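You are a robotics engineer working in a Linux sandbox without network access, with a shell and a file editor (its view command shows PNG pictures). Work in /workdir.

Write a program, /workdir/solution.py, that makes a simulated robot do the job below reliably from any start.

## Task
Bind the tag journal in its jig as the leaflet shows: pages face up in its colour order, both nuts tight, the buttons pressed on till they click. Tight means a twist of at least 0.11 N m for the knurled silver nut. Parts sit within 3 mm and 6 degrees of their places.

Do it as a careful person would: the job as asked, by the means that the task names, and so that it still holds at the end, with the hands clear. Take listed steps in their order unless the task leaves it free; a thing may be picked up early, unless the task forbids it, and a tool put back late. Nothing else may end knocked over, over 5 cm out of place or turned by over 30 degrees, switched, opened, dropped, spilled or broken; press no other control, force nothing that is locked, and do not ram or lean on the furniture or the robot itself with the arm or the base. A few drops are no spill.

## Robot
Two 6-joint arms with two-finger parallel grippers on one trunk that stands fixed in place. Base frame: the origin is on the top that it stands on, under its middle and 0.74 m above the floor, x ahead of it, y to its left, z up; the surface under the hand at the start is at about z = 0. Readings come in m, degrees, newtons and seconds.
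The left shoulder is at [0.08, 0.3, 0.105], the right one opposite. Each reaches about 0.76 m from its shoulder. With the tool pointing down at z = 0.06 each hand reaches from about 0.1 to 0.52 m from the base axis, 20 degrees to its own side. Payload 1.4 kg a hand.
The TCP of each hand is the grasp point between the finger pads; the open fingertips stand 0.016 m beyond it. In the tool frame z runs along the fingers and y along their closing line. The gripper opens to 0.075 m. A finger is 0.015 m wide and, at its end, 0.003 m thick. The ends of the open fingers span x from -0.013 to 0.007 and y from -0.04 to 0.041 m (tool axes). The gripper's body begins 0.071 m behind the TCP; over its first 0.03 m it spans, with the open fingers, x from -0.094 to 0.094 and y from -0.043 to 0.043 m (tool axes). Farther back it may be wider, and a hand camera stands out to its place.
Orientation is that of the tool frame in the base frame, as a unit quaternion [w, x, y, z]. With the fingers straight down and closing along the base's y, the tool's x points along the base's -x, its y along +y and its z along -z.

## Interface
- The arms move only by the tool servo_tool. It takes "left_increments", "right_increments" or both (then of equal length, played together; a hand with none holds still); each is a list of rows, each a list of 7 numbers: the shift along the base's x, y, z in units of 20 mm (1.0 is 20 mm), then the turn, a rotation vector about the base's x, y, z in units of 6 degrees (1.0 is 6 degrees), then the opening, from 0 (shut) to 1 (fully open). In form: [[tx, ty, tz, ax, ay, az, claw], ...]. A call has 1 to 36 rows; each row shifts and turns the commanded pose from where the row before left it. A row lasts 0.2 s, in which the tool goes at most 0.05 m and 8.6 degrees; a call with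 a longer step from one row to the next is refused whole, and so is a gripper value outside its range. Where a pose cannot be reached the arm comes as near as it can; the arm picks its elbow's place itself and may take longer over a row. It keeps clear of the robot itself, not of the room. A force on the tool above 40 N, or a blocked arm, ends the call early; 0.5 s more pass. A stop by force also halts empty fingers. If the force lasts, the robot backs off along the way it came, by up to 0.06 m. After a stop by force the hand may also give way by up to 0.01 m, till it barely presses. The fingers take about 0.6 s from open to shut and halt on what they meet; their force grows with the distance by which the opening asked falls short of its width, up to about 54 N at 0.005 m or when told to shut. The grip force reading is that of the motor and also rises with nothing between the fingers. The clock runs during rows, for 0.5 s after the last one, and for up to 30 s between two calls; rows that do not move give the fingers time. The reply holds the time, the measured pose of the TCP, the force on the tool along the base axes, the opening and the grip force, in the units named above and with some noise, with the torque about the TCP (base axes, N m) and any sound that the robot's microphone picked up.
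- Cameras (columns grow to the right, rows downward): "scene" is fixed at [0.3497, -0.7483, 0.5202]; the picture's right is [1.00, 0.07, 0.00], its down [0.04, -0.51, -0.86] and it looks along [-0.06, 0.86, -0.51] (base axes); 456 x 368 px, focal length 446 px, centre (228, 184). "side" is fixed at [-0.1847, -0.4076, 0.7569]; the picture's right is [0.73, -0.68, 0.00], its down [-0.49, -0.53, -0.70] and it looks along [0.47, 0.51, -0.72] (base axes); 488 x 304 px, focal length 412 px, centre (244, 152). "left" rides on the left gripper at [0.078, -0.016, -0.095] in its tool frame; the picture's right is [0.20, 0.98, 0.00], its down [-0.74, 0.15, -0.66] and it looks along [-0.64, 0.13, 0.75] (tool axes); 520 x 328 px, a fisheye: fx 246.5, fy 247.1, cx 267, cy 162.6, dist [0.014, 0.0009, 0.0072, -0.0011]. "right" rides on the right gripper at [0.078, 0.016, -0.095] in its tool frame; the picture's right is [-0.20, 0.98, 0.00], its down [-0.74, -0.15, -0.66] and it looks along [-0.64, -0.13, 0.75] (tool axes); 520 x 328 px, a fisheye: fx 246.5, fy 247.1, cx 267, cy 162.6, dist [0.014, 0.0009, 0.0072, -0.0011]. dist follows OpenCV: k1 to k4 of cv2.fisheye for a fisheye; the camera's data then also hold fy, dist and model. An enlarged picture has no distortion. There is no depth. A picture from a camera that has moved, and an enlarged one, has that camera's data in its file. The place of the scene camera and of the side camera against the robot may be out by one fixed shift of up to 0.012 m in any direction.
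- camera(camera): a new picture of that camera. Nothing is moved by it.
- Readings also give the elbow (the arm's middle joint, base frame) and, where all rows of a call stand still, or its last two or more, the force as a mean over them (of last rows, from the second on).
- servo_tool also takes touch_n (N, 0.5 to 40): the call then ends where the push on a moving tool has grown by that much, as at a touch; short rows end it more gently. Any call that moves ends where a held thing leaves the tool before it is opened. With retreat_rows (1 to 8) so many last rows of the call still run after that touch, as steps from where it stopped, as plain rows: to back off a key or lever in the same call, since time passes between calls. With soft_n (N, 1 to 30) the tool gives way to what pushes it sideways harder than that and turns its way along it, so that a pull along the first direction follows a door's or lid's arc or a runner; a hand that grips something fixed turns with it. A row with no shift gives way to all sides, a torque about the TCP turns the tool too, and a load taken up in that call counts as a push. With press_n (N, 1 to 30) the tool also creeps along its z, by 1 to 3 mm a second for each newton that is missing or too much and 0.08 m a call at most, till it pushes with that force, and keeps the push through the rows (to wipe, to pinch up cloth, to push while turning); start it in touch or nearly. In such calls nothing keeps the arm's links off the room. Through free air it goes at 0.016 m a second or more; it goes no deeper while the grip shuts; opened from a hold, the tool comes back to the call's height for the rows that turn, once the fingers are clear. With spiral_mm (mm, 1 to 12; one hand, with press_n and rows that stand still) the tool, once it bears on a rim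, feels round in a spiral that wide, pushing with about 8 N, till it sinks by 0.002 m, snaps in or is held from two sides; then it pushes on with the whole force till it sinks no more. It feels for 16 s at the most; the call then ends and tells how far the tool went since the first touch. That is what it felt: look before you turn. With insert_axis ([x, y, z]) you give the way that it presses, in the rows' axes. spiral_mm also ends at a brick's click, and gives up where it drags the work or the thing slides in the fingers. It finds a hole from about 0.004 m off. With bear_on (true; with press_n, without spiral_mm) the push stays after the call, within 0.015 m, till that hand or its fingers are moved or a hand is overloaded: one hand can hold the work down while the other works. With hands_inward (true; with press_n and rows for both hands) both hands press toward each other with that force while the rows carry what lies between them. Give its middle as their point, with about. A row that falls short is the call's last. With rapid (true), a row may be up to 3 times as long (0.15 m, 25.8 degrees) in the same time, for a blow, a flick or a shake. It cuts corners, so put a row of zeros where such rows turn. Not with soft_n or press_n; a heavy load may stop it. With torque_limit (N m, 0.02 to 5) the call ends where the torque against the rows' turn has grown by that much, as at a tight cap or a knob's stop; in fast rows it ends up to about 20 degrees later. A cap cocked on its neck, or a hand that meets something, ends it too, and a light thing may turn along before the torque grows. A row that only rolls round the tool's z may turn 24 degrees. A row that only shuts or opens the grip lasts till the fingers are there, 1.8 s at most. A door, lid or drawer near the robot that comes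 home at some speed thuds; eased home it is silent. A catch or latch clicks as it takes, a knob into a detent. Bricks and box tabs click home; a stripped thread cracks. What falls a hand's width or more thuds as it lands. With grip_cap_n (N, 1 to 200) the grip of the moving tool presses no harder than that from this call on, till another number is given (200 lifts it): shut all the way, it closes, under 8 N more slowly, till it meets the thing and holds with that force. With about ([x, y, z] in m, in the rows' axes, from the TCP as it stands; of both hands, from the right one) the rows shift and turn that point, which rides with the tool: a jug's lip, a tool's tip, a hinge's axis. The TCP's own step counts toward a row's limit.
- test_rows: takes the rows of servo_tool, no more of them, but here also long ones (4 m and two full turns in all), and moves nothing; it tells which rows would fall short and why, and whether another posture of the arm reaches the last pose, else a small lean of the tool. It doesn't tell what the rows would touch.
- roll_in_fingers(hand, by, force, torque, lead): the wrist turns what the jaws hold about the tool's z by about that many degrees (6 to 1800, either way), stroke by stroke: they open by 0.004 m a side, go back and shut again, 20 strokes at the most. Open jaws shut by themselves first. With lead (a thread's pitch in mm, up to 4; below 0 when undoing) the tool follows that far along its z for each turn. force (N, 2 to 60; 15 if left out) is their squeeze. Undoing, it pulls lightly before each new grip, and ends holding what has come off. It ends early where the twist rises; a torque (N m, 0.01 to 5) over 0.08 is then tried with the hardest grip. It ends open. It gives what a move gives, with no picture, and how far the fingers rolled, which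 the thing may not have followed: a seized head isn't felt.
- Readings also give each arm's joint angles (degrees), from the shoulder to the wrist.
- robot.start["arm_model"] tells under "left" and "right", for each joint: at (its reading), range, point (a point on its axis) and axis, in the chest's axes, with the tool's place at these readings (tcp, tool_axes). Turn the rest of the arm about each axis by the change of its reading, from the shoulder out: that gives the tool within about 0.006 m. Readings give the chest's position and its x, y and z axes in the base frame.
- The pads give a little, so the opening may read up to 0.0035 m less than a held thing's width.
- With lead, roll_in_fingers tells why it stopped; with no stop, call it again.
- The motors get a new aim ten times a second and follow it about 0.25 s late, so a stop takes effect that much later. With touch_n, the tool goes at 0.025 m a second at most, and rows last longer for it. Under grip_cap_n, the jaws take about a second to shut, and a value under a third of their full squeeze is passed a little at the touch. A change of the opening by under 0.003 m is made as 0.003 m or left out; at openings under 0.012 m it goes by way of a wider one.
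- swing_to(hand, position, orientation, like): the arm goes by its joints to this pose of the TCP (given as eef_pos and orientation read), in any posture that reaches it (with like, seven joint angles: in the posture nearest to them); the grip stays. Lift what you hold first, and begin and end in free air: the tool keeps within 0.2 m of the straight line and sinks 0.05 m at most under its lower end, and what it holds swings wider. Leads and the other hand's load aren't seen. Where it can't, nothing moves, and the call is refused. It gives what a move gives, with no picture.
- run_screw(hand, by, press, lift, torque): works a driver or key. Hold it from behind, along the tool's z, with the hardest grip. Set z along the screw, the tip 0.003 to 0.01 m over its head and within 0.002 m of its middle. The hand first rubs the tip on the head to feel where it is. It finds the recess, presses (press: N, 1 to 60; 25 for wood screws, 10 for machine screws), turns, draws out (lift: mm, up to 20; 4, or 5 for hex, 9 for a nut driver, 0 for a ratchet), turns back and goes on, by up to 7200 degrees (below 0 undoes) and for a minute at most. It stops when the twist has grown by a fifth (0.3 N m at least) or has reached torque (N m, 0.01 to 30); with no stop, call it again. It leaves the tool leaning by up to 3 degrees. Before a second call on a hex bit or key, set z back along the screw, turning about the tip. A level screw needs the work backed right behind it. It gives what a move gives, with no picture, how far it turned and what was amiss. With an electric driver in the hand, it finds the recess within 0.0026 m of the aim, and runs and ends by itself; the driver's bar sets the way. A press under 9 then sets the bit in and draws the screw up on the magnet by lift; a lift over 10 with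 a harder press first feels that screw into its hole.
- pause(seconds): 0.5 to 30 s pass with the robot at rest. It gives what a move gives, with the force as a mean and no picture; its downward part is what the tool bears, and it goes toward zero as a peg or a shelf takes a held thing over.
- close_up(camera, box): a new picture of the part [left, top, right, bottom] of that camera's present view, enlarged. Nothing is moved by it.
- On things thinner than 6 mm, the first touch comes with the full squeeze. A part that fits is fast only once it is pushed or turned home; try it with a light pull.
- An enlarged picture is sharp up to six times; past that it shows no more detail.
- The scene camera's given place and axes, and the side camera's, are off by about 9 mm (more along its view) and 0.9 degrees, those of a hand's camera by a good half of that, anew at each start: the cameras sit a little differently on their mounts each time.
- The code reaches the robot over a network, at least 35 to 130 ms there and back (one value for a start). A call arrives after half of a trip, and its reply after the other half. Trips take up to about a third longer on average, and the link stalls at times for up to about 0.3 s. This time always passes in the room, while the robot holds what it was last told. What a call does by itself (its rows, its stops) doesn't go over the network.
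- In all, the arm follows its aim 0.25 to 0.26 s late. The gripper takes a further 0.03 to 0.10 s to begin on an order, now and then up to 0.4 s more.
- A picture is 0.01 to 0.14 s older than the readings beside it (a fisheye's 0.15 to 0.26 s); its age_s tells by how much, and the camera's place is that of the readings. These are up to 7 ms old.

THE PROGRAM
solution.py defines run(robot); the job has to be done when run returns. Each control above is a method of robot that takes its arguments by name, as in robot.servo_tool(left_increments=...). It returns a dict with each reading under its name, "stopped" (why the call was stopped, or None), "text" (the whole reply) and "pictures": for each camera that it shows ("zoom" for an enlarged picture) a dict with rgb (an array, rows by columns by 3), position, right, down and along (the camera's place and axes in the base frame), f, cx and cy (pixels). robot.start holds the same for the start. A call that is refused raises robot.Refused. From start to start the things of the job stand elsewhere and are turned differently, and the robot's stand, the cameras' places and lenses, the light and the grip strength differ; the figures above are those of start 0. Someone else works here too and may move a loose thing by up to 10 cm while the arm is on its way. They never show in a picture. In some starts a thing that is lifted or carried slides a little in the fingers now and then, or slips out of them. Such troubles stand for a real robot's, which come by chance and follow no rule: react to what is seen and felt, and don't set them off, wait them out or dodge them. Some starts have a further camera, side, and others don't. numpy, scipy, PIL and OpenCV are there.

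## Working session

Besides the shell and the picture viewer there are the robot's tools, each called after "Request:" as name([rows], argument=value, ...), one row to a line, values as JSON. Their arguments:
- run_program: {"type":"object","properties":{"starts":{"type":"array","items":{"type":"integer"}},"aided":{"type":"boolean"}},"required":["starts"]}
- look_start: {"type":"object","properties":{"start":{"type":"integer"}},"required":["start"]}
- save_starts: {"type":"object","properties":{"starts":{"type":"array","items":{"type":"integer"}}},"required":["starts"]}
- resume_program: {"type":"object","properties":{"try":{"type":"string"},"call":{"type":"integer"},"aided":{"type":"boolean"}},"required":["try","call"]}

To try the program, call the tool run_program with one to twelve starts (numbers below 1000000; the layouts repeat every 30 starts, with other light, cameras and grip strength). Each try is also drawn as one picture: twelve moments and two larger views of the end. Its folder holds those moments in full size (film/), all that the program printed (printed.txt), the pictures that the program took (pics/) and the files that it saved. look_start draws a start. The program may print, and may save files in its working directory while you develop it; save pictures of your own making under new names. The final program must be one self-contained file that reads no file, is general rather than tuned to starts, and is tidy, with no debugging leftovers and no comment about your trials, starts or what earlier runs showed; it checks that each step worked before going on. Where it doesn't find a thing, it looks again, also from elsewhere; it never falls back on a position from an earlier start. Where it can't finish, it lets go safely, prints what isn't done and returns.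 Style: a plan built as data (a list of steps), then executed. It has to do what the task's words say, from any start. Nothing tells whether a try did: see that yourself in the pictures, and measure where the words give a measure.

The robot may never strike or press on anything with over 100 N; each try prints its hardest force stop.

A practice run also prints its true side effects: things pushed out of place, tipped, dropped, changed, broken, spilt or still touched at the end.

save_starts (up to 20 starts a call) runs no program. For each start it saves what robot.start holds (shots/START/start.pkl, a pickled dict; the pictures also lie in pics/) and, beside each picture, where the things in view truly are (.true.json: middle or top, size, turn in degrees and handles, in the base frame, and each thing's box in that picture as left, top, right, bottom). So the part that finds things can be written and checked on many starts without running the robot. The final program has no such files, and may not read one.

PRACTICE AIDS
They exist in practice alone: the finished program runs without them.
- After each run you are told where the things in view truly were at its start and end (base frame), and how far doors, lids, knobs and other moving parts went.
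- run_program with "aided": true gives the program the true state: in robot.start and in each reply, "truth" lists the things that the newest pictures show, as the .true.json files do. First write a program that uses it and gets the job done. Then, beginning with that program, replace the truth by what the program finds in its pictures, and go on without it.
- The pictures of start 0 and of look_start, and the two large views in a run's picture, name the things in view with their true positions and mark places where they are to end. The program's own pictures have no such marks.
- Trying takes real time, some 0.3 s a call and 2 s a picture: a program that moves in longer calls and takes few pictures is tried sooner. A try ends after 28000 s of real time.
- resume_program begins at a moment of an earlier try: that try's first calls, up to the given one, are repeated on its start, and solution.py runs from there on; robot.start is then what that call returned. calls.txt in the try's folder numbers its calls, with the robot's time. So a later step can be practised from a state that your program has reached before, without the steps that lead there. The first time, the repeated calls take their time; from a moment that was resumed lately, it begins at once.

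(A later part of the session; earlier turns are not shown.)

```bash
cd /workdir && cat src/dev_hooks.py src/dev_rec.py; cat off43.py; cat src/test_survey.py
```

```text
# dev only: tracing by wrapping
import traceback, builtins
np.set_printoptions(suppress=True, linewidth=200, precision=1, floatmode='fixed')
DEV = dict(rec=None, fits=[], lines=[], last=None, sur=[])
def say(*a):
    DEV['lines'].append(f"[{len(DEV['rec'].log)-1}] " + ' '.join(map(str, a)))
def print(*a):
    builtins.print(*a); say('PRINT', *a)
def mmdeg(s): return np.asarray(s) / np.repeat([MM, DEG], 3)
def wrap(cls, name, after=None, before=None):
    if not hasattr(cls, name): return
    f = getattr(cls, name)
    def g(self, *a, **k):
        pre = before(self, *a, **k) if before else None
        try: r = f(self, *a, **k)
        except Trouble as e:
            say('TROUBLE in', name, e); raise
        if after: after(self, r, pre, *a, **k)
        return r
    setattr(cls, name, g)
def _fit(v, s, pre, shape, start, cov):
    DEV['fits'].append(s)
    if s is not None and (v.picture.dist is None or s.quality > .7):
        sm, _ = v._visible(shape, s.pose)
        DEV['rec'].note(px=v.project(apply(s.pose, sm[:, :3])).astype(np.float16), sure=sm[:, 7] > 0, q=s.quality)
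wrap(View, 'fit', _fit)
def _sur(b, r, pre, slopes, res, noise):
    if len(res) == 6: DEV['sur'].append(round(r))
wrap(Belief, 'surprise', _sur)
TRUE = {'spacer': 'spacer', 'nut': 'nut', 'red cover': 'red front', 'brass bar': 'brass'}
def true_of(thing, reply=None):
    r = reply or DEV['rec'].log[-1][2]; key = TRUE.get(thing.name, thing.name.replace(' page', ' tag'))
    c = [t for t in r.get('truth', []) if key in t['name']]
    if not c: return ''
    t = min(c, key=lambda t: np.linalg.norm(t['centre'] - thing.middle))
    return f"T{np.round((t['centre'] - thing.middle) / MM).astype(int).tolist()} y{t['yaw']:.0f} t{t['tilt']:.0f}".replace(', ', ',')
def _pre(b, arm, picture, thing, *a, **k):
    DEV['fits'], DEV['sur'] = [], []; return thing.pose
def _obs(b, r, pre, arm, picture, thing, *a, **k):
    F = [s for s in DEV['fits'] if s]
    if r is not None or picture.dist is None:
        s = max(F, key=lambda s: s.quality) if F else None
        say('   obs' if picture.dist is None else '     wide', arm.side[0], thing.name, r, *(('q' + '/'.join(f'{s.quality*100:.0f}' for s in F), f'sh{s.share:.2f} chi' + '/'.join(map(str, DEV['sur'])), mmdeg(between(pre, s.pose)), 'at', thing.local[:3, 3] / MM, 'L' * int(thing.levelled), true_of(thing)) if s else ()))
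wrap(Bench, 'observe', _obs, _pre)
def _id(b, r, pre, arm, attempts):
    DEV['rec'].log[-1][2]['camera'] = arm.geometry.camera; DEV['rec'].log[-1][2]['guess'] = attempts[0][0][0][1]
    say('  identify', b.bench.things[-1].name if r else None, attempts[0][0][0][1][:3, 3] / MM, sorted([round(float(n['q']), 2) for n in DEV['rec'].log[-1][2].get('notes', [])])[::-1][:3], true_of(b.bench.things[-1]) if r else '')
wrap(Scout, '_identify', _id)
def _servo(a, r, pre, path, **k):
    extra = [l[:90] for l in a.reply['text'].split('\n') if not l.startswith(('left_', 'right_', 'chest', 'time_s', 'left joints allow', 'right joints allow', 'truth'))]
    say('   servo', a.side[0], len(path), *k.values(), 'tool', a.tool[:3, 3] / MM, 'lag', between(a.aim, a.geometry.read)[:3] / MM, 'F', np.round(a.reply.get(a.side + '_mean force', a.reading('force'))).astype(int), 'Mz', a.reading('moment')[2], 'op', round(a.reading('opening') / MM, 1), a.reading('finger_force'), *extra)
wrap(Arm, '_servo', _servo)
wrap(Planner, 'way', lambda p, r, pre, thing, *a: say(' WAY', thing.name, thing.middle / MM, thing.pose[:3, 2] * 57, r.arm.side, 'cost', round(r.cost), 'z', r.start[:3, 2] * 57, 'x', r.start[:2, 0], 'op', round(r.opening / MM), '' if r.rest is None else ('REST', r.rest[:3, 3] / MM)))
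wrap(Arm, 'clears_body', lambda a, r, pre, goal: DEV['rec'].log[-1][0] == 'test_rows' and say(' TEST', r, round(a._room(goal) / MM), DEV['rec'].log[-1][2]['text'][:130]))
wrap(Binder, '_sinks', lambda b, r, pre, arm, goal: say(' SINKS', arm.held.name, r, 'from', pre, 'to', between(goal, arm.tool)[:3] / MM), lambda b, arm, goal: between(goal, arm.tool)[:3] / MM)
wrap(Binder, '_confirm', lambda b, r, pre, arm, thing, pins, seat: say(' SEATED', thing.name, mmdeg(between(pins.pose @ seat, thing.pose))))
wrap(Binder, 'achieves', lambda b, r, pre, step: r and step in PLAN and snapshot(b, (1 + [id(s) for s in PLAN].index(id(step)), step.title)), lambda b, step: say('STEP', step.title))
_find = Scout.find
def _find2(self, name):
    try: return _find(self, name)
    except Trouble as e:
        DEV['failed'] = DEV.get('failed', 0) + 1
        if DEV['failed'] > 1: raise RuntimeError(f'DEV ABORT {e}')
        raise
Scout.find = _find2
def dev_run(robot, body):
    rec = DEV['rec'] = Recorder(robot, jpeg=True); t0 = time.process_time()
    try: body(rec)
    except Exception: print(traceback.format_exc()[-700:])
    finally:
        say('cpu', round(time.process_time() - t0)); rec.dump(); open('trace.txt', 'w').write('\n'.join(DEV['lines']) + '\n')
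import sys, types, io, base64, zlib
def _module():
    sys.modules.setdefault(__name__, types.ModuleType(__name__)).__dict__.update(globals())
class _Pk(pickle.Pickler):
    def persistent_id(self, o): return 'robot' if isinstance(o, Recorder) else None
class _Un(pickle.Unpickler):
    def persistent_load(self, p): return DEV['rec']
    def find_class(self, m, n): return globals()[n] if isinstance(globals().get(n), type) and globals()[n].__module__ == __name__ else super().find_class(m, n)
def snapshot(b, tag=''):
    _module(); f = io.BytesIO()
    for arm in b.bench.arms: arm.reply = {k: v for k, v in arm.reply.items() if k != 'pictures'}; arm.lens.rgb = None
    _Pk(f).dump(b); n = len(DEV['rec'].log) - 1 + DEV.get('base', 0)
    DEV.setdefault('states', {})[n] = (tag, zlib.compress(f.getvalue())); pickle.dump(DEV['states'], open('states.pkl', 'wb'))
    say('STATE', n, tag)
def restore():
    DEV['base'] = STATE_CALL
    b = _Un(io.BytesIO(zlib.decompress(base64.b64decode(STATE)))).load()
    for t in b.bench.things:
        t.shape = FRAME if t.name == 'jig' else t.kind.shape; t.__dict__.setdefault('brassiness', 0)
    b.posts.shape, b.stud.shape = POSTS, STUD
    return b
_run = run
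def _resume(robot):
    b = restore(); undone = list(itertools.dropwhile(b.achieves, PLAN[STATE_STEP:STATE_END]))
    b.achieves(LAST_STEP); print('undone', [s.title for s in undone])
def run(robot): dev_run(robot, _resume if 'STATE' in globals() else _run)

import pickle, time
class Recorder:
    def __init__(self, robot, jpeg=False):
        self._r = robot; self.start = robot.start; self.Refused = robot.Refused
        self.jpeg = jpeg
        self.log = [('start', {}, self._pack(robot.start))]
    def _pack(self, r):
        out = {k: v for k, v in r.items() if k != 'pictures'}
        out['pictures'] = {}
        for k, p in r.get('pictures', {}).items():
            q = {a: b for a, b in p.items() if a != 'rgb'}
            im = np.ascontiguousarray(np.asarray(p['rgb'])[..., ::-1])
            q['png'] = (cv2.imencode('.jpg', im, [cv2.IMWRITE_JPEG_QUALITY, 96, cv2.IMWRITE_JPEG_SAMPLING_FACTOR, cv2.IMWRITE_JPEG_SAMPLING_FACTOR_444]) if self.jpeg else cv2.imencode('.png', im))[1].tobytes()
            out['pictures'][k] = q
        return out
    def __getattr__(self, name):
        f = getattr(self._r, name)
        def call(**kw):
            try:
                t0 = time.time(); r = f(**kw); r['wall'] = time.time() - t0
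            except self.Refused as e:
                self.log.append((name, kw, {'refused': str(e), 'pictures': {}}))
                raise
            self.log.append((name, kw, self._pack(r)))
            return r
        return call
    def note(self, **kw):
        self.log[-1][2].setdefault('notes', []).append(kw)
    def dump(self):
        pickle.dump(self.log, open('log.pkl', 'wb'))
# colour dataset of flat parts from identify zooms
from lib import *
out=[]
KEY={'spacer':SPACER,'brass':BAR,'red front':COVER,' tag':PAGE}
for d in sorted(glob.glob('runs/02[78]_*'))+sys.argv[1:]:
    if not os.path.exists(d+'/log.pkl'): continue
    L=load(d); truth={}
    for e in L[:140]:
        for t in e[2].get('truth',[]) or []: truth.setdefault((t['name'],tuple(np.round(np.array(t['centre'])[:2]/.03))),t)
    n=0
    for i,e in enumerate(L[:140]):
        if 'guess' not in e[2] or max([x['q'] for x in e[2].get('notes',[])]+[0])<.85: continue
        T=e[2]['guess']; v=None
        for t in truth.values():
            for k,kind in KEY.items():
                if k in t['name'] and 'back' not in t['name'] and np.linalg.norm(apply(T,kind.shape.middle)[:2]-np.array(t['centre'])[:2])<.024:
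                    v=View(Picture(pic(e)),e[2]['camera'],[]); s=v.fit(kind.shape,T,spread(np.array([3,3,7])*MM,3*DEG))
                    if s and s.quality>.7:
                        c=v.colour(apply(s.pose,kind.face)); out.append((d,i,t['name'],c,s.quality,s.share)); n+=1
                    break
            if v: break
pickle.dump(out,open('colours2.pkl','wb'))
import collections
G=collections.defaultdict(list)
for d,i,name,c,q,sh in out: G[name].append((d[5:],i,cv2.cvtColor(np.float32([[c]])/255,cv2.COLOR_RGB2HSV)[0,0],c,q))
for name,l in G.items():
    H=np.array([x[2] for x in l]); 
    if 'red' in name: H[:,0]=(H[:,0]+180)%360+180
    print(name,len(l),'h',H[:,0].min().round(),H[:,0].max().round(),'s',H[:,1].min().round(2),H[:,1].max().round(2),'v',H[:,2].min().round(2),H[:,2].max().round(2))
    mine=[n for n in PARTS if n.split()[0] in name][0]
    for x in l:
        if not looks_like(mine,x[3]): print('     miss',x[0],x[1],np.round(x[2],2).tolist(),x[3])

def _survey_only(robot):
    b = Binder(robot); B = b.bench
    b.achieves(PLAN[0]); print('survey', len(robot.log), b.scout.missing())
    for name in b.scout.missing():
        try: _find(b.scout, name)
        except Trouble as e: print(e)
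        print('after find', len(robot.log), b.scout.missing()); break
    jig, pile, out = B.jig, 0, []
    def do(name, seat, lift):
        L = [t for t in B.named(name) if t.loose]
        if not L: return
        th = max(L, key=b.scout._urgency)
        try:
            r = b.planner.way(th, seat, lift)
            if r.cost > 65 or r.rest is not None: out.append(f"{name}:{r.arm.side[0]}{r.cost:.0f}{'R' * (r.rest is not None)}")
        except Trouble as e: out.append('!! ' + str(e)); return
        th.local, th.fitted = raised(seat, -.003), True
    B.make_way_for = lambda arm: None
    for arm in B.arms: B.park(arm)
    for n in LAYERS: do(n, raised(jig.pose, pile + .003), .06 - pile); pile += PARTS[n].kind.height
    for y in (.018, -.018): do('nut', jig.pose @ pose((0, y, .044)), .02)
    for n in STUD_X: do(n, jig.pose @ pose((STUD_X[n] * MM, 0, .04)), .02)
    print(*out)
def run(robot): dev_run(robot, _survey_only)
```

```bash
cd /workdir && ./show.py 034:198 102 103 112 119 249 250 252 254 -raw; ./tr.py 034:198 1..128 -g 'identify' -w 160
```

```text
[4] identify None [329.1 308.0 8.9] [0.79] 
[5] identify None [329.1 306.5 7.1] [0.31] 
[6] identify spacer [226.6 228.8 11.6] [0.99, 0.99, 0.99] T[6,-4,6] y-90 t0
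[7] identify None [225.9 283.8 12.4] [0.99, 0.98] 
[8] identify None [314.6 155.6 6.5] [0.68, 0.63, 0.61] 
[9] identify None [346.6 239.6 6.5] [0.63, 0.62, 0.61] 
[10] identify None [356.6 157.6 6.5] [0.5, 0.49, 0.43] 
[11] identify None [398.6 307.6 6.5] [0.67, 0.57, 0.54] 
[12] identify None [436.6 307.6 6.5] [0.68, 0.67, 0.63] 
[15] identify None [333.7 -8.1 8.9] [0.53] 
[16] identify None [334.7 -13.1 2.3] [0.6] 
[17] identify spacer [230.5 121.8 9.9] [0.98, 0.97, 0.97] T[2,-11,5] y-90 t0
[18] identify None [312.8 -16.3 6.5] [0.63, 0.61, 0.58] 
[19] identify None [318.8 151.7 6.5] [0.75, 0.75, 0.74] 
[20] identify None [364.8 151.7 6.5] [0.69, 0.68, 0.67] 
[21] identify None [370.8 133.7 6.5] [0.57, 0.52, 0.41] 
[22] identify None [248.8 23.7 6.5] [0.8, 0.67, 0.53] 
[25] identify None [334.5 -17.6 8.6] [0.7] 
[26] identify None [335.5 -19.9 4.8] [0.71] 
[27] identify None [415.7 -17.2 11.6] [0.4] 
[28] identify spacer [232.6 12.2 9.9] [0.98, 0.98, 0.98] T[0,-12,7] y-90 t0
[29] identify brass bar [232.9 -63.8 10.4] [0.99, 0.98, 0.98] T[0,-12,11] y-90 t0
[30] identify None [312.7 -22.2 6.5] [0.61, 0.58, 0.54] 
[31] identify None [402.7 -20.2 6.5] [0.59, 0.5, 0.49] 
[32] identify teal button [306.7 -138.2 6.5] [0.84, 0.84, 0.75] 
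[33] identify None [410.7 -48.2 6.5] [0.48, 0.46, 0.44] 
[34] identify None [318.7 -92.2 6.5] [0.59, 0.58, 0.56] 
[37] identify jig [358.7 133.6 11.1] [0.89, 0.89] 
[38] identify spacer [250.9 284.2 14.5] [0.98, 0.98] T[-16,-2,1] y-90 t0
[39] identify None [213.4 62.4 6.5] [0.65, 0.62, 0.58] 
[40] identify nut [215.4 -35.6 6.5] [0.98, 0.98, 0.26] T[-12,0,2] y40 t0
[41] identify None [219.4 174.4 6.5] [0.58, 0.55, 0.54] 
[42] identify None [273.4 54.4 6.5] [0.37, 0.36, 0.34] 
[45] identify purple page [449.6 445.6 15.6] [0.87, 0.87] T[-15,3,0] y-90 t0
[46] identify black page [258.5 448.4 14.8] [0.89, 0.89] T[-15,0,1] y-90 t0
[47] identify teal page [353.9 446.4 14.5] [0.85, 0.85] T[-14,2,0] y-90 t0
[48] identify None [350.5 297.4 17.7] [0.91] 
[49] identify None [350.9 296.9 15.4] [0.99] 
[50] identify None [448.1 293.6 14.0] [0.51] 
[51] identify None [330.3 296.8 6.5] [0.63, 0.5, 0.46] 
[52] identify None [426.3 294.8 6.5] [0.65, 0.51, 0.49] 
[53] identify None [370.3 292.8 6.5] [0.59, 0.46, 0.42] 
[54] identify None [210.3 416.8 6.5] [0.29, 0.29, 0.27] 
[55] identify None [188.3 414.8 6.5] [0.3, 0.29, 0.27] 
[59] identify pink page [342.0 -41.8 14.3] [0.99, 0.99] T[-3,1,3] y-90 t0
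[60] identify None [94.8 -225.4 14.3] [0.61] 
[61] identify cream button [456.8 -291.3 6.5] [0.99, 0.99, 0.98] 
[62] identify nut [206.8 -245.3 6.5] [0.84, 0.84, 0.19] T[-3,0,9] y-84 t0
[65] identify None [432.4 -45.6 16.7] [0.73] 
[66] identify red cover [432.2 -45.6 15.4] [0.99, 0.99] T[2,4,4] y-90 t0
[69] identify spacer [238.0 171.0 13.1] [0.97, 0.97] T[-4,2,0] y-90 t0
[70] identify spacer [235.2 54.9 15.2] [1.0, 1.0] T[-2,2,0] y-90 t0
[103] identify cream page [340.2 291.7 18.0] [0.85, 0.84] T[93,7,0] y-90 t0
[104] identify None [438.3 288.0 14.7] [0.88] 
[113] identify None [437.3 291.9 20.1] [0.95] 
```

View /workdir/pics/m.png

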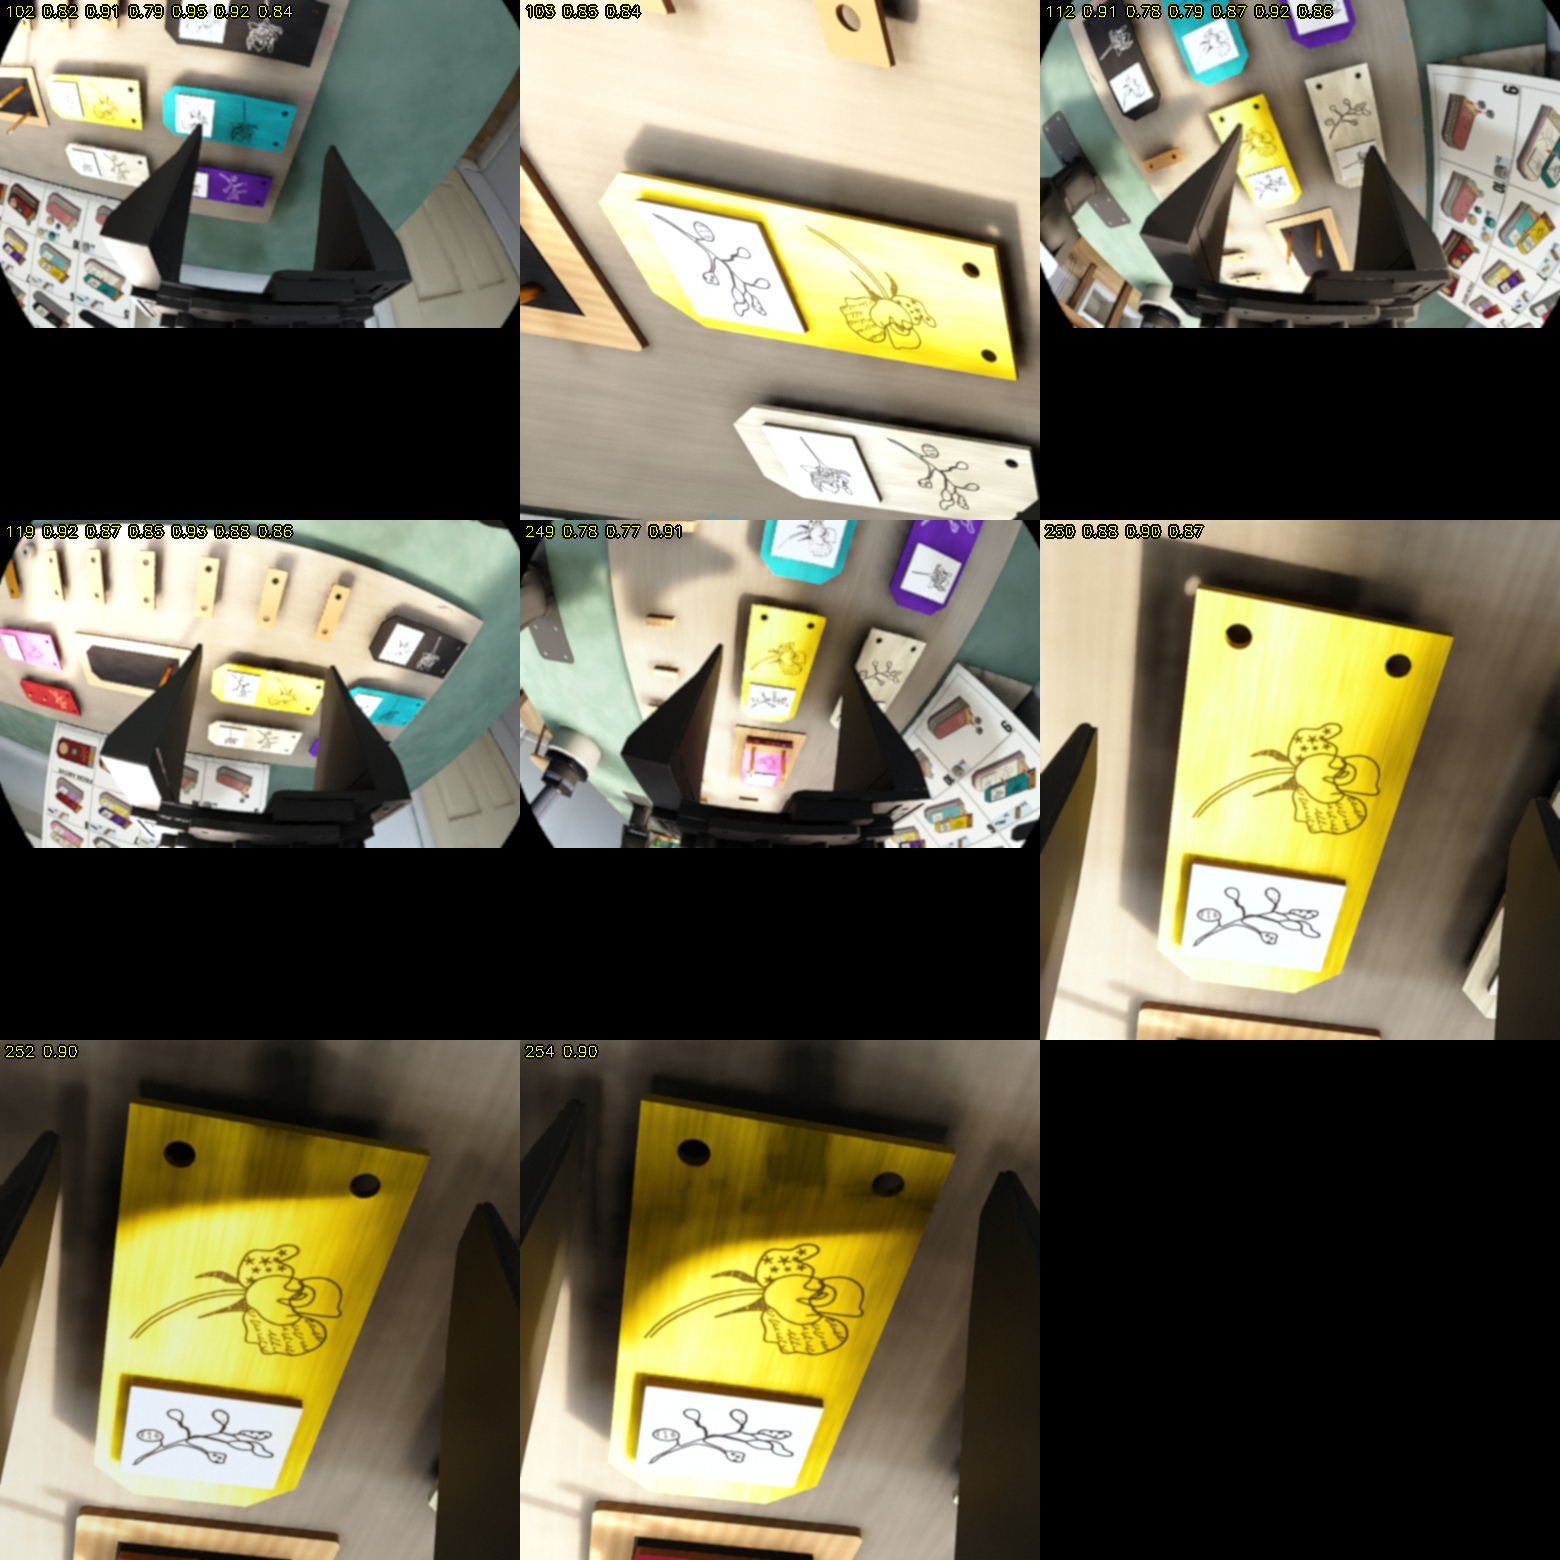

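```bash
cd /workdir && cat src/c_vision.py; cat lib.py; cat off51.py | head -30; cat rs.py
```

```text
# ---------------------------------------------------------------- fitting shapes to pictures

def sampled(image, pixels):
    """The image's values at any array of pixel positions."""
    flat = np.clip(pixels, -9, 9999).astype(np.float32).reshape(-1, pixels.shape[-2], 2)
    return cv2.remap(image, flat, None, cv2.INTER_LINEAR).reshape(pixels.shape[:-1] + image.shape[2:])


def toned(rgb):
    """A smoothed picture in which dark edges count about as much as bright ones."""
    return cv2.GaussianBlur(20 * np.sqrt(rgb.astype(np.float32) + 15), (0, 0), 0.8)


def edge_field(image, faint=5.0):
    """For each pixel the edge's strength (0 to 1) as a vector of twice its angle."""
    gx, gy = cv2.Sobel(image, -1, 1, 0, scale=1 / 8), cv2.Sobel(image, -1, 0, 1, scale=1 / 8)
    xx, yy, xy = (gx * gx).sum(2), (gy * gy).sum(2), (gx * gy).sum(2)
    return np.dstack([xx - yy, 2 * xy]) / (xx + yy + faint ** 2)[..., None]


def doubled(normals):
    return np.stack([normals[..., 0] ** 2 - normals[..., 1] ** 2, 2 * normals[..., 0] * normals[..., 1]], -1)


def spread(shift, angle):
    """A pose's covariance from its standard deviations (one or three each)."""
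    return np.diag(np.r_[np.broadcast_to(shift, 3), np.broadcast_to(angle, 3)] ** 2)


def carried(offset):
    """Turns a pose's step into the step of a frame fixed to it at that offset (outer axes)."""
    matrix = np.eye(6)
    matrix[:3, 3:] = np.cross(offset, np.eye(3))
    return matrix


def rotated(rotation):
    return np.kron(np.eye(2), rotation)


def support(matched, normals, weights):
    """The share of the edges that is matched; less where those that run one way are all but missing."""
    found, due = (normals.T @ (normals * w[:, None]) + 2 * np.eye(2) for w in (matched * weights, weights))
    return min(np.average(matched, weights=weights), 1.5 * np.linalg.eigvals(np.linalg.solve(due, found)).real.min())


Sighting = namedtuple("Sighting", "pose information pull quality share")


class View:
    """A picture with the place of its camera and the solids that may stand in the way."""

    def __init__(self, picture, camera, blockers):
        self.picture, self.camera, self.blockers = picture, camera, blockers
        self.eye = camera[:3, 3]

    def project(self, points):
        return self.picture.project(apply(inverse(self.camera), points))

    def sees(self, points):
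        clear = self.picture.shows(self.project(points), 3)
        for shape, T in self.blockers:
            clear &= ~shape.hides(apply(inverse(T), points), apply(inverse(T), self.eye), 0.7 * MM)
        return clear

    def colour(self, points):
        points = points[self.sees(points)]
        return np.median(sampled(self.picture.rgb, self.project(points)), axis=0) if len(points) > 3 else None

    def _trace(self, samples, T):
        """Pixels and normals of the samples, and how the pixels move with a step of the pose."""
        points = apply(T, samples[:, :3])
        pixels = self.project(points)
        slope = np.stack([self.project(points + axis * 1e-5) - pixels for axis in np.eye(3)], -1) / 1e-5
        along = unit(np.einsum("nij,nj->ni", slope, samples[:, 3:6] @ T[:3, :3].T) + 1e-9)
        motion = np.concatenate([slope, np.cross((points - T[:3, 3])[:, None], slope)], -1)
        return pixels, np.c_[-along[:, 1], along[:, 0]], motion

    def _glares(self, shape, T):
        dark, bright = np.percentile(sampled(self.picture.rgb, self.project(apply(T, shape.decal))), (10, 90), axis=0)
        return dark.min() > 115 and bright.min() > 165 and (bright - dark).max() < shape.least_contrast

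    def _visible(self, shape, T):
        glaring = shape.decal is not None and self._glares(shape, T)
        samples = shape.edges(apply(inverse(T), self.eye), glaring)
        clear = self.sees(apply(T, samples[:, :3]))
        return samples[clear], samples[clear, 7].sum() / max(samples[:, 7].sum(), 1)

    def _search(self, samples, T, covariance):
        """The best pose on a grid along the three ways in which the doubt moves the edges most."""
        samples = samples[::1 + len(samples) // 130]
        pixels, normals, motion = self._trace(samples, T)
        root = np.linalg.cholesky(covariance + 1e-14 * np.eye(6))
        across = np.einsum("ni,nij->nj", normals, motion) @ root
        _, sizes, ways = np.linalg.svd(across / np.sqrt(len(across)), full_matrices=False)
        pitch = max(1.0, sizes[0] / 10, np.prod(sizes[:2]) ** (1 / 2) / 8, np.prod(sizes[:3]) ** (1 / 3) / 3.2)
        counts = (3 * sizes[:3] / pitch).astype(int)
        grid = np.array(list(itertools.product(*[range(-n, n + 1) for n in counts]))) * pitch / sizes[:3]
        grid = grid[np.linalg.norm(grid, axis=1) < 3.3]
        shifts = np.einsum("nij,kj->kni", motion, grid @ ways[:3] @ root.T)
        field = cv2.GaussianBlur(self.picture.field, (0, 0), pitch)
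        weights = doubled(normals) * (0.4 + 0.6 * samples[:, 7:])
        scores = (sampled(field, pixels + shifts) * weights).sum((1, 2)) * (1 - 0.015 * (grid ** 2).sum(1))
        return nudged(T, grid[scores.argmax()] @ ways[:3] @ root.T), min(8.0, max(1.5 * pitch, 1.5 * sizes[3], 2.0))

    def _nearest_edges(self, pixels, normals, reach):
        """Offset, strength (0 to 1) and sign of the likeliest edge along each normal."""
        offsets = np.arange(-int(2.5 * reach + 2), int(2.5 * reach + 2) + 0.1, 0.5)
        line = pixels[:, None] + normals[:, None] * offsets[:, None]
        along = np.c_[normals[:, 1], -normals[:, 0]][:, None]
        lanes = np.array([sampled(self.picture.toned, line + along * k) for k in (-1, 0, 1)])
        change = (lanes[:, :, 2:] - lanes[:, :, :-2]).mean(0)
        size = np.linalg.norm(change, axis=2)
        skew = np.linalg.norm(lanes[2] - lanes[0], axis=2)[:, 2:-2] / 2
        before, here, after, offsets = size[:, :-2], size[:, 1:-1], size[:, 2:], offsets[2:-2]
        faint = np.maximum(4.0, 0.3 * size.max(1, keepdims=True))
        strength = ((here >= before) & (here > after)) * here ** 2 / (here ** 2 + faint ** 2 + 6 * skew ** 2)
        best = np.arange(len(pixels)), (strength * np.exp(-0.5 * (offsets / reach) ** 2)).argmax(1)
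        fine = 0.25 * (before - after)[best] / np.minimum((before - 2 * here + after)[best], -1e-6)
        return offsets[best[1]] + np.clip(fine, -0.5, 0.5), strength[best], np.tanh(change[:, 1:-1][best].sum(1) / 30)

    def fit(self, shape, start, covariance):
        """Lays the shape's edges on the picture's, near the start pose. None if too little is in view."""
        samples, share = self._visible(shape, start)
        if samples[:, 7].sum() < 12:
            return None
        T, reach = self._search(samples, start, covariance)
        prior = np.linalg.inv(covariance + 1e-14 * np.eye(6))
        for stage in (0, 0, 1, 1, 2, 2, 3, 3, 3):
            if stage != 2:
                samples, share = self._visible(shape, T)
            if samples[:, 7].sum() < 12:
                return None
            pixels, normals, motion = self._trace(samples, T)
            scale = np.median(np.linalg.norm(motion[:, :, :3], axis=(1, 2))) * MM / np.sqrt(2)
            close = max(0.9, 0.25 * scale)
            width = close * max(reach / close, 1) ** (1 - stage / 3)
            offsets, strength, sign = self._nearest_edges(pixels, normals, width)
            slopes = np.einsum("ni,nij->nj", normals, motion)
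            facing = (np.cross(samples[:, 3:6], EZ) * (apply(inverse(T), self.eye) - samples[:, :3])).sum(1) > 0
            wall = np.abs(slopes[:, :3] @ T[:3, 2] * samples[:, 6]) * facing
            blur = np.hypot(0.7 * width, 0.6 * wall * (wall < 4))
            weights = strength * (0.3 + 0.7 * samples[:, 7]) / (1 + (offsets / blur) ** 2) ** 2 / (1.5 * blur) ** 2
            system = np.c_[slopes, sign, np.ones(len(sign))]
            normal = system.T @ (system * weights[:, None]) + np.diag([0] * 6 + [0.3 ** -2, (0.15 * close) ** -2])
            biases = np.c_[np.eye(6), -normal[:6, 6:] @ np.linalg.inv(normal[6:, 6:])]
            information, pull = biases @ normal[:, :6], biases @ system.T @ (weights * offsets)
            boost = (width / close) ** 2
            step = np.linalg.solve(boost * information + prior, boost * pull - prior @ between(start, T))
            T = nudged(T, step)
        matched = (np.abs(offsets) < 1.7 * blur) * np.minimum(strength / 0.5, 1)
        return Sighting(T, information, pull - information @ step, support(matched, normals, samples[:, 7]), share)

    def from_above(self, height, half=0.32):
        """The edge field of the picture as it falls on a level plane, in 2 mm cells, and their corner."""
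        corner = self.eye[:2] + 0.08 * unit(self.camera[:2, 2]) - half
        steps = (np.arange(int(2 * half / MM)) - 0.5) * MM
        points = np.dstack(np.meshgrid(corner[0] + steps, corner[1] + steps, [height]))
        field = edge_field(sampled(self.picture.toned, self.project(points)))
        coarse = points[2::4, 2::4]
        clear = self.sees(coarse.reshape(-1, 3)).reshape(coarse.shape[:2]).astype(np.float32)
        field = cv2.resize(field, None, fx=0.5, fy=0.5, interpolation=cv2.INTER_AREA)
        return field * cv2.erode(cv2.resize(clear, field.shape[:2]), np.ones((3, 3)))[..., None], corner

    def flat_candidates(self, kind, level):
        """Level poses at which the picture has edges like those of the kind's top, the best first."""
        field, corner = self.from_above(level + kind.height)
        spectrum = fft.fft2(cv2.GaussianBlur(field, (0, 0), 0.9).view(np.complex64)[..., 0])
        samples = kind.shape.samples[kind.shape.samples[:, 7] > 0]
        middle = kind.shape.middle * (1, 1, 0)
        best, yaws = np.zeros(spectrum.shape), np.zeros(spectrum.shape)
        for yaw in np.arange(0, 360 / kind.shape.symmetry, 5 * kind.shape.symmetry) * DEG:
            rotation = turn(EZ * yaw)
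            cells = np.round((samples[:, :3] - middle) @ rotation.T / (2 * MM)).astype(int)
            stencil = np.zeros(spectrum.shape, np.complex64)
            np.add.at(stencil, (cells[:, 1], cells[:, 0]), -doubled(samples[:, 3:6] @ rotation.T) @ (1, 1j))
            score = fft.ifft2(spectrum * fft.fft2(stencil).conj()).real / len(samples)
            yaws[score > best], best = yaw, np.maximum(best, score)
        return [flat_pose(*(corner + 2 * MM * np.array([column, row])), level, yaws[row, column]) @ pose(-middle)
                for row, column in peaks(best, 9, 0.14)[:12]]

    def small_candidates(self, height):
        """Places with edges in all directions within a small patch, or with a large button's rim; the best first."""
        field, corner = self.from_above(height)
        strength = np.linalg.norm(field, axis=2)
        mixed = (cv2.GaussianBlur(strength ** 2, (0, 0), 3)
                 - np.linalg.norm(cv2.GaussianBlur(field * strength[..., None], (0, 0), 3), axis=2))
        offsets = np.dstack(np.meshgrid(*[np.arange(-18, 19, 2) * MM] * 2))
        rim = np.exp(-0.5 * ((np.linalg.norm(offsets, axis=2) - LARGE_BUTTON.width / 2) / (1.2 * MM)) ** 2)
        stencil = doubled(unit(offsets + 1e-9)) * (rim / rim.sum())[..., None]
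        ringed = sum(cv2.filter2D(field[..., k], -1, stencil[..., k]) for k in (0, 1))
        return [np.r_[corner + 2 * MM * np.array([column, row]), height]
                for row, column in peaks(np.maximum(mixed, ringed - 0.3), 11, 0.26)]


def peaks(scores, apart, least):
    found = np.argwhere((scores == ndimage.maximum_filter(scores, apart)) & (scores > least))
    return sorted(map(tuple, found), key=lambda cell: -scores[cell])
# offline access to the solution's parts
import glob
from dev import *
from tools_truth import things as true_things
for f in sorted(glob.glob('/workdir/src/[a-h]_*.py')): exec(compile(open(f).read(), f, 'exec'))
def start_of(s): return pickle.load(open(f'/workdir/shots/{s}/start.pkl','rb'))
def chains(s):
    st=start_of(s); return {k:Chain(st['arm_model'][k],np.array(st['chest position'])) for k in('left','right')}
import io, zlib
class _Un(pickle.Unpickler):
    def persistent_load(self, p): return None
    def find_class(self, m, n): return globals()[n] if n in ('Binder','Bench','Arm','Thing','Shape','Belief','Geometry','Chain','Picture','Hands','Scout','Planner') else super().find_class(m, n)
def state(run, call=None):
    d = run if os.path.isdir(str(run)) else glob.glob(f'/workdir/runs/{int(run):03d}_*')[0]
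    S = pickle.load(open(d + '/states.pkl', 'rb')); return _Un(io.BytesIO(zlib.decompress(S[call or max(S)][1]))).load()
def view_of(b, entry):
    arm = b.bench.arms[entry[1]['camera'] == 'right']; p = Picture(pic(entry))
    arm.geometry.follow(p.read @ inverse(arm.geometry.drawn_mount)); return View(p, arm.geometry.camera, [])
def ortho(v, x0, x1, y0, y1, z, k=2):
    X, Y = np.meshgrid(np.arange(x0, x1, 1 / k), np.arange(y1, y0, -1 / k)); im = sampled(v.picture.rgb, v.project(np.dstack([X, Y, X * 0 + z]) * MM)).copy()
    for x in range(x0, x1, 20):
        for y in range(y1, y0, -20): cv2.circle(im, (int((x - x0) * k), int((y1 - y) * k)), 1, (0, 0, 255), -1)
    return im
from rs import *
def picture(e):
    k,p=next(iter(e[2]['pictures'].items())); q=dict(p); q['rgb']=cv2.imdecode(np.frombuffer(p['png'],np.uint8),1)[...,::-1].copy(); return Picture(q)
if __name__=='__main__':
  L=pickle.load(open('runs/031_start151/log.pkl','rb'))
  for i in (113,1106,1109):
    e=L[i]; v=View(picture(e),e[2]['camera'],[]); spot=apply(e[2]['guess'],SMALL_BUTTON.shape.middle)
    for n,(guesses,cov) in enumerate(small_attempts([SMALL_BUTTON],spot,v.eye,.08)):
        S=sorted([s for k,T in guesses if (s:=v.fit(k.shape,T,cov))],key=lambda s:-s.quality)
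        for s in S[:2]:
            d,b=np.percentile(sampled(v.picture.rgb, v.project(apply(s.pose,SMALL_BUTTON.shape.decal))), (10, 90), axis=0)
            print(i,n,'q%.2f'%s.quality,s.pose[:3,3]/MM,s.pose[:3,2]*57,'glare',v._glares(apply(s.pose,SMALL_BUTTON.shape.decal)),d,b,own_colour(v,SMALL_BUTTON,s.pose))
# dev: from rs import *; b=load('runs/031_start171',52)
import sys,pickle,zlib,base64,re,glob,os,numpy as np
exec(''.join(open(f).read() for f in sorted(glob.glob('/workdir/src/[a-h]_*.py'))))
import io
class _Un(pickle.Unpickler):
    def persistent_load(self, p): return None
    def find_class(self, m, n): return globals()[n] if isinstance(globals().get(n), type) and globals()[n].__module__ == __name__ else super().find_class(m, n)
def load(d, call):
    S=pickle.load(open(d+'/states.pkl','rb'))
    b=_Un(io.BytesIO(zlib.decompress(S[call][1]))).load()
    for t in b.bench.things:
        t.shape = FRAME if t.name == 'jig' else t.kind.shape; t.__dict__.setdefault('brassiness', 0)
    b.posts.shape, b.stud.shape = POSTS, STUD
    for a in b.bench.arms: a.body, a.balls = body_shape(a.sense), hand_balls(a.sense)
    return b
def states(d):
    return {c:t for c,(t,_) in pickle.load(open(d+'/states.pkl','rb')).items()}
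np.set_printoptions(suppress=True, linewidth=200, precision=1, floatmode='fixed')
```

```bash
cd /workdir && ./show.py 034:198 4 7 48 49 15 25 26 104 113 -raw
```

```text
(no output)
```

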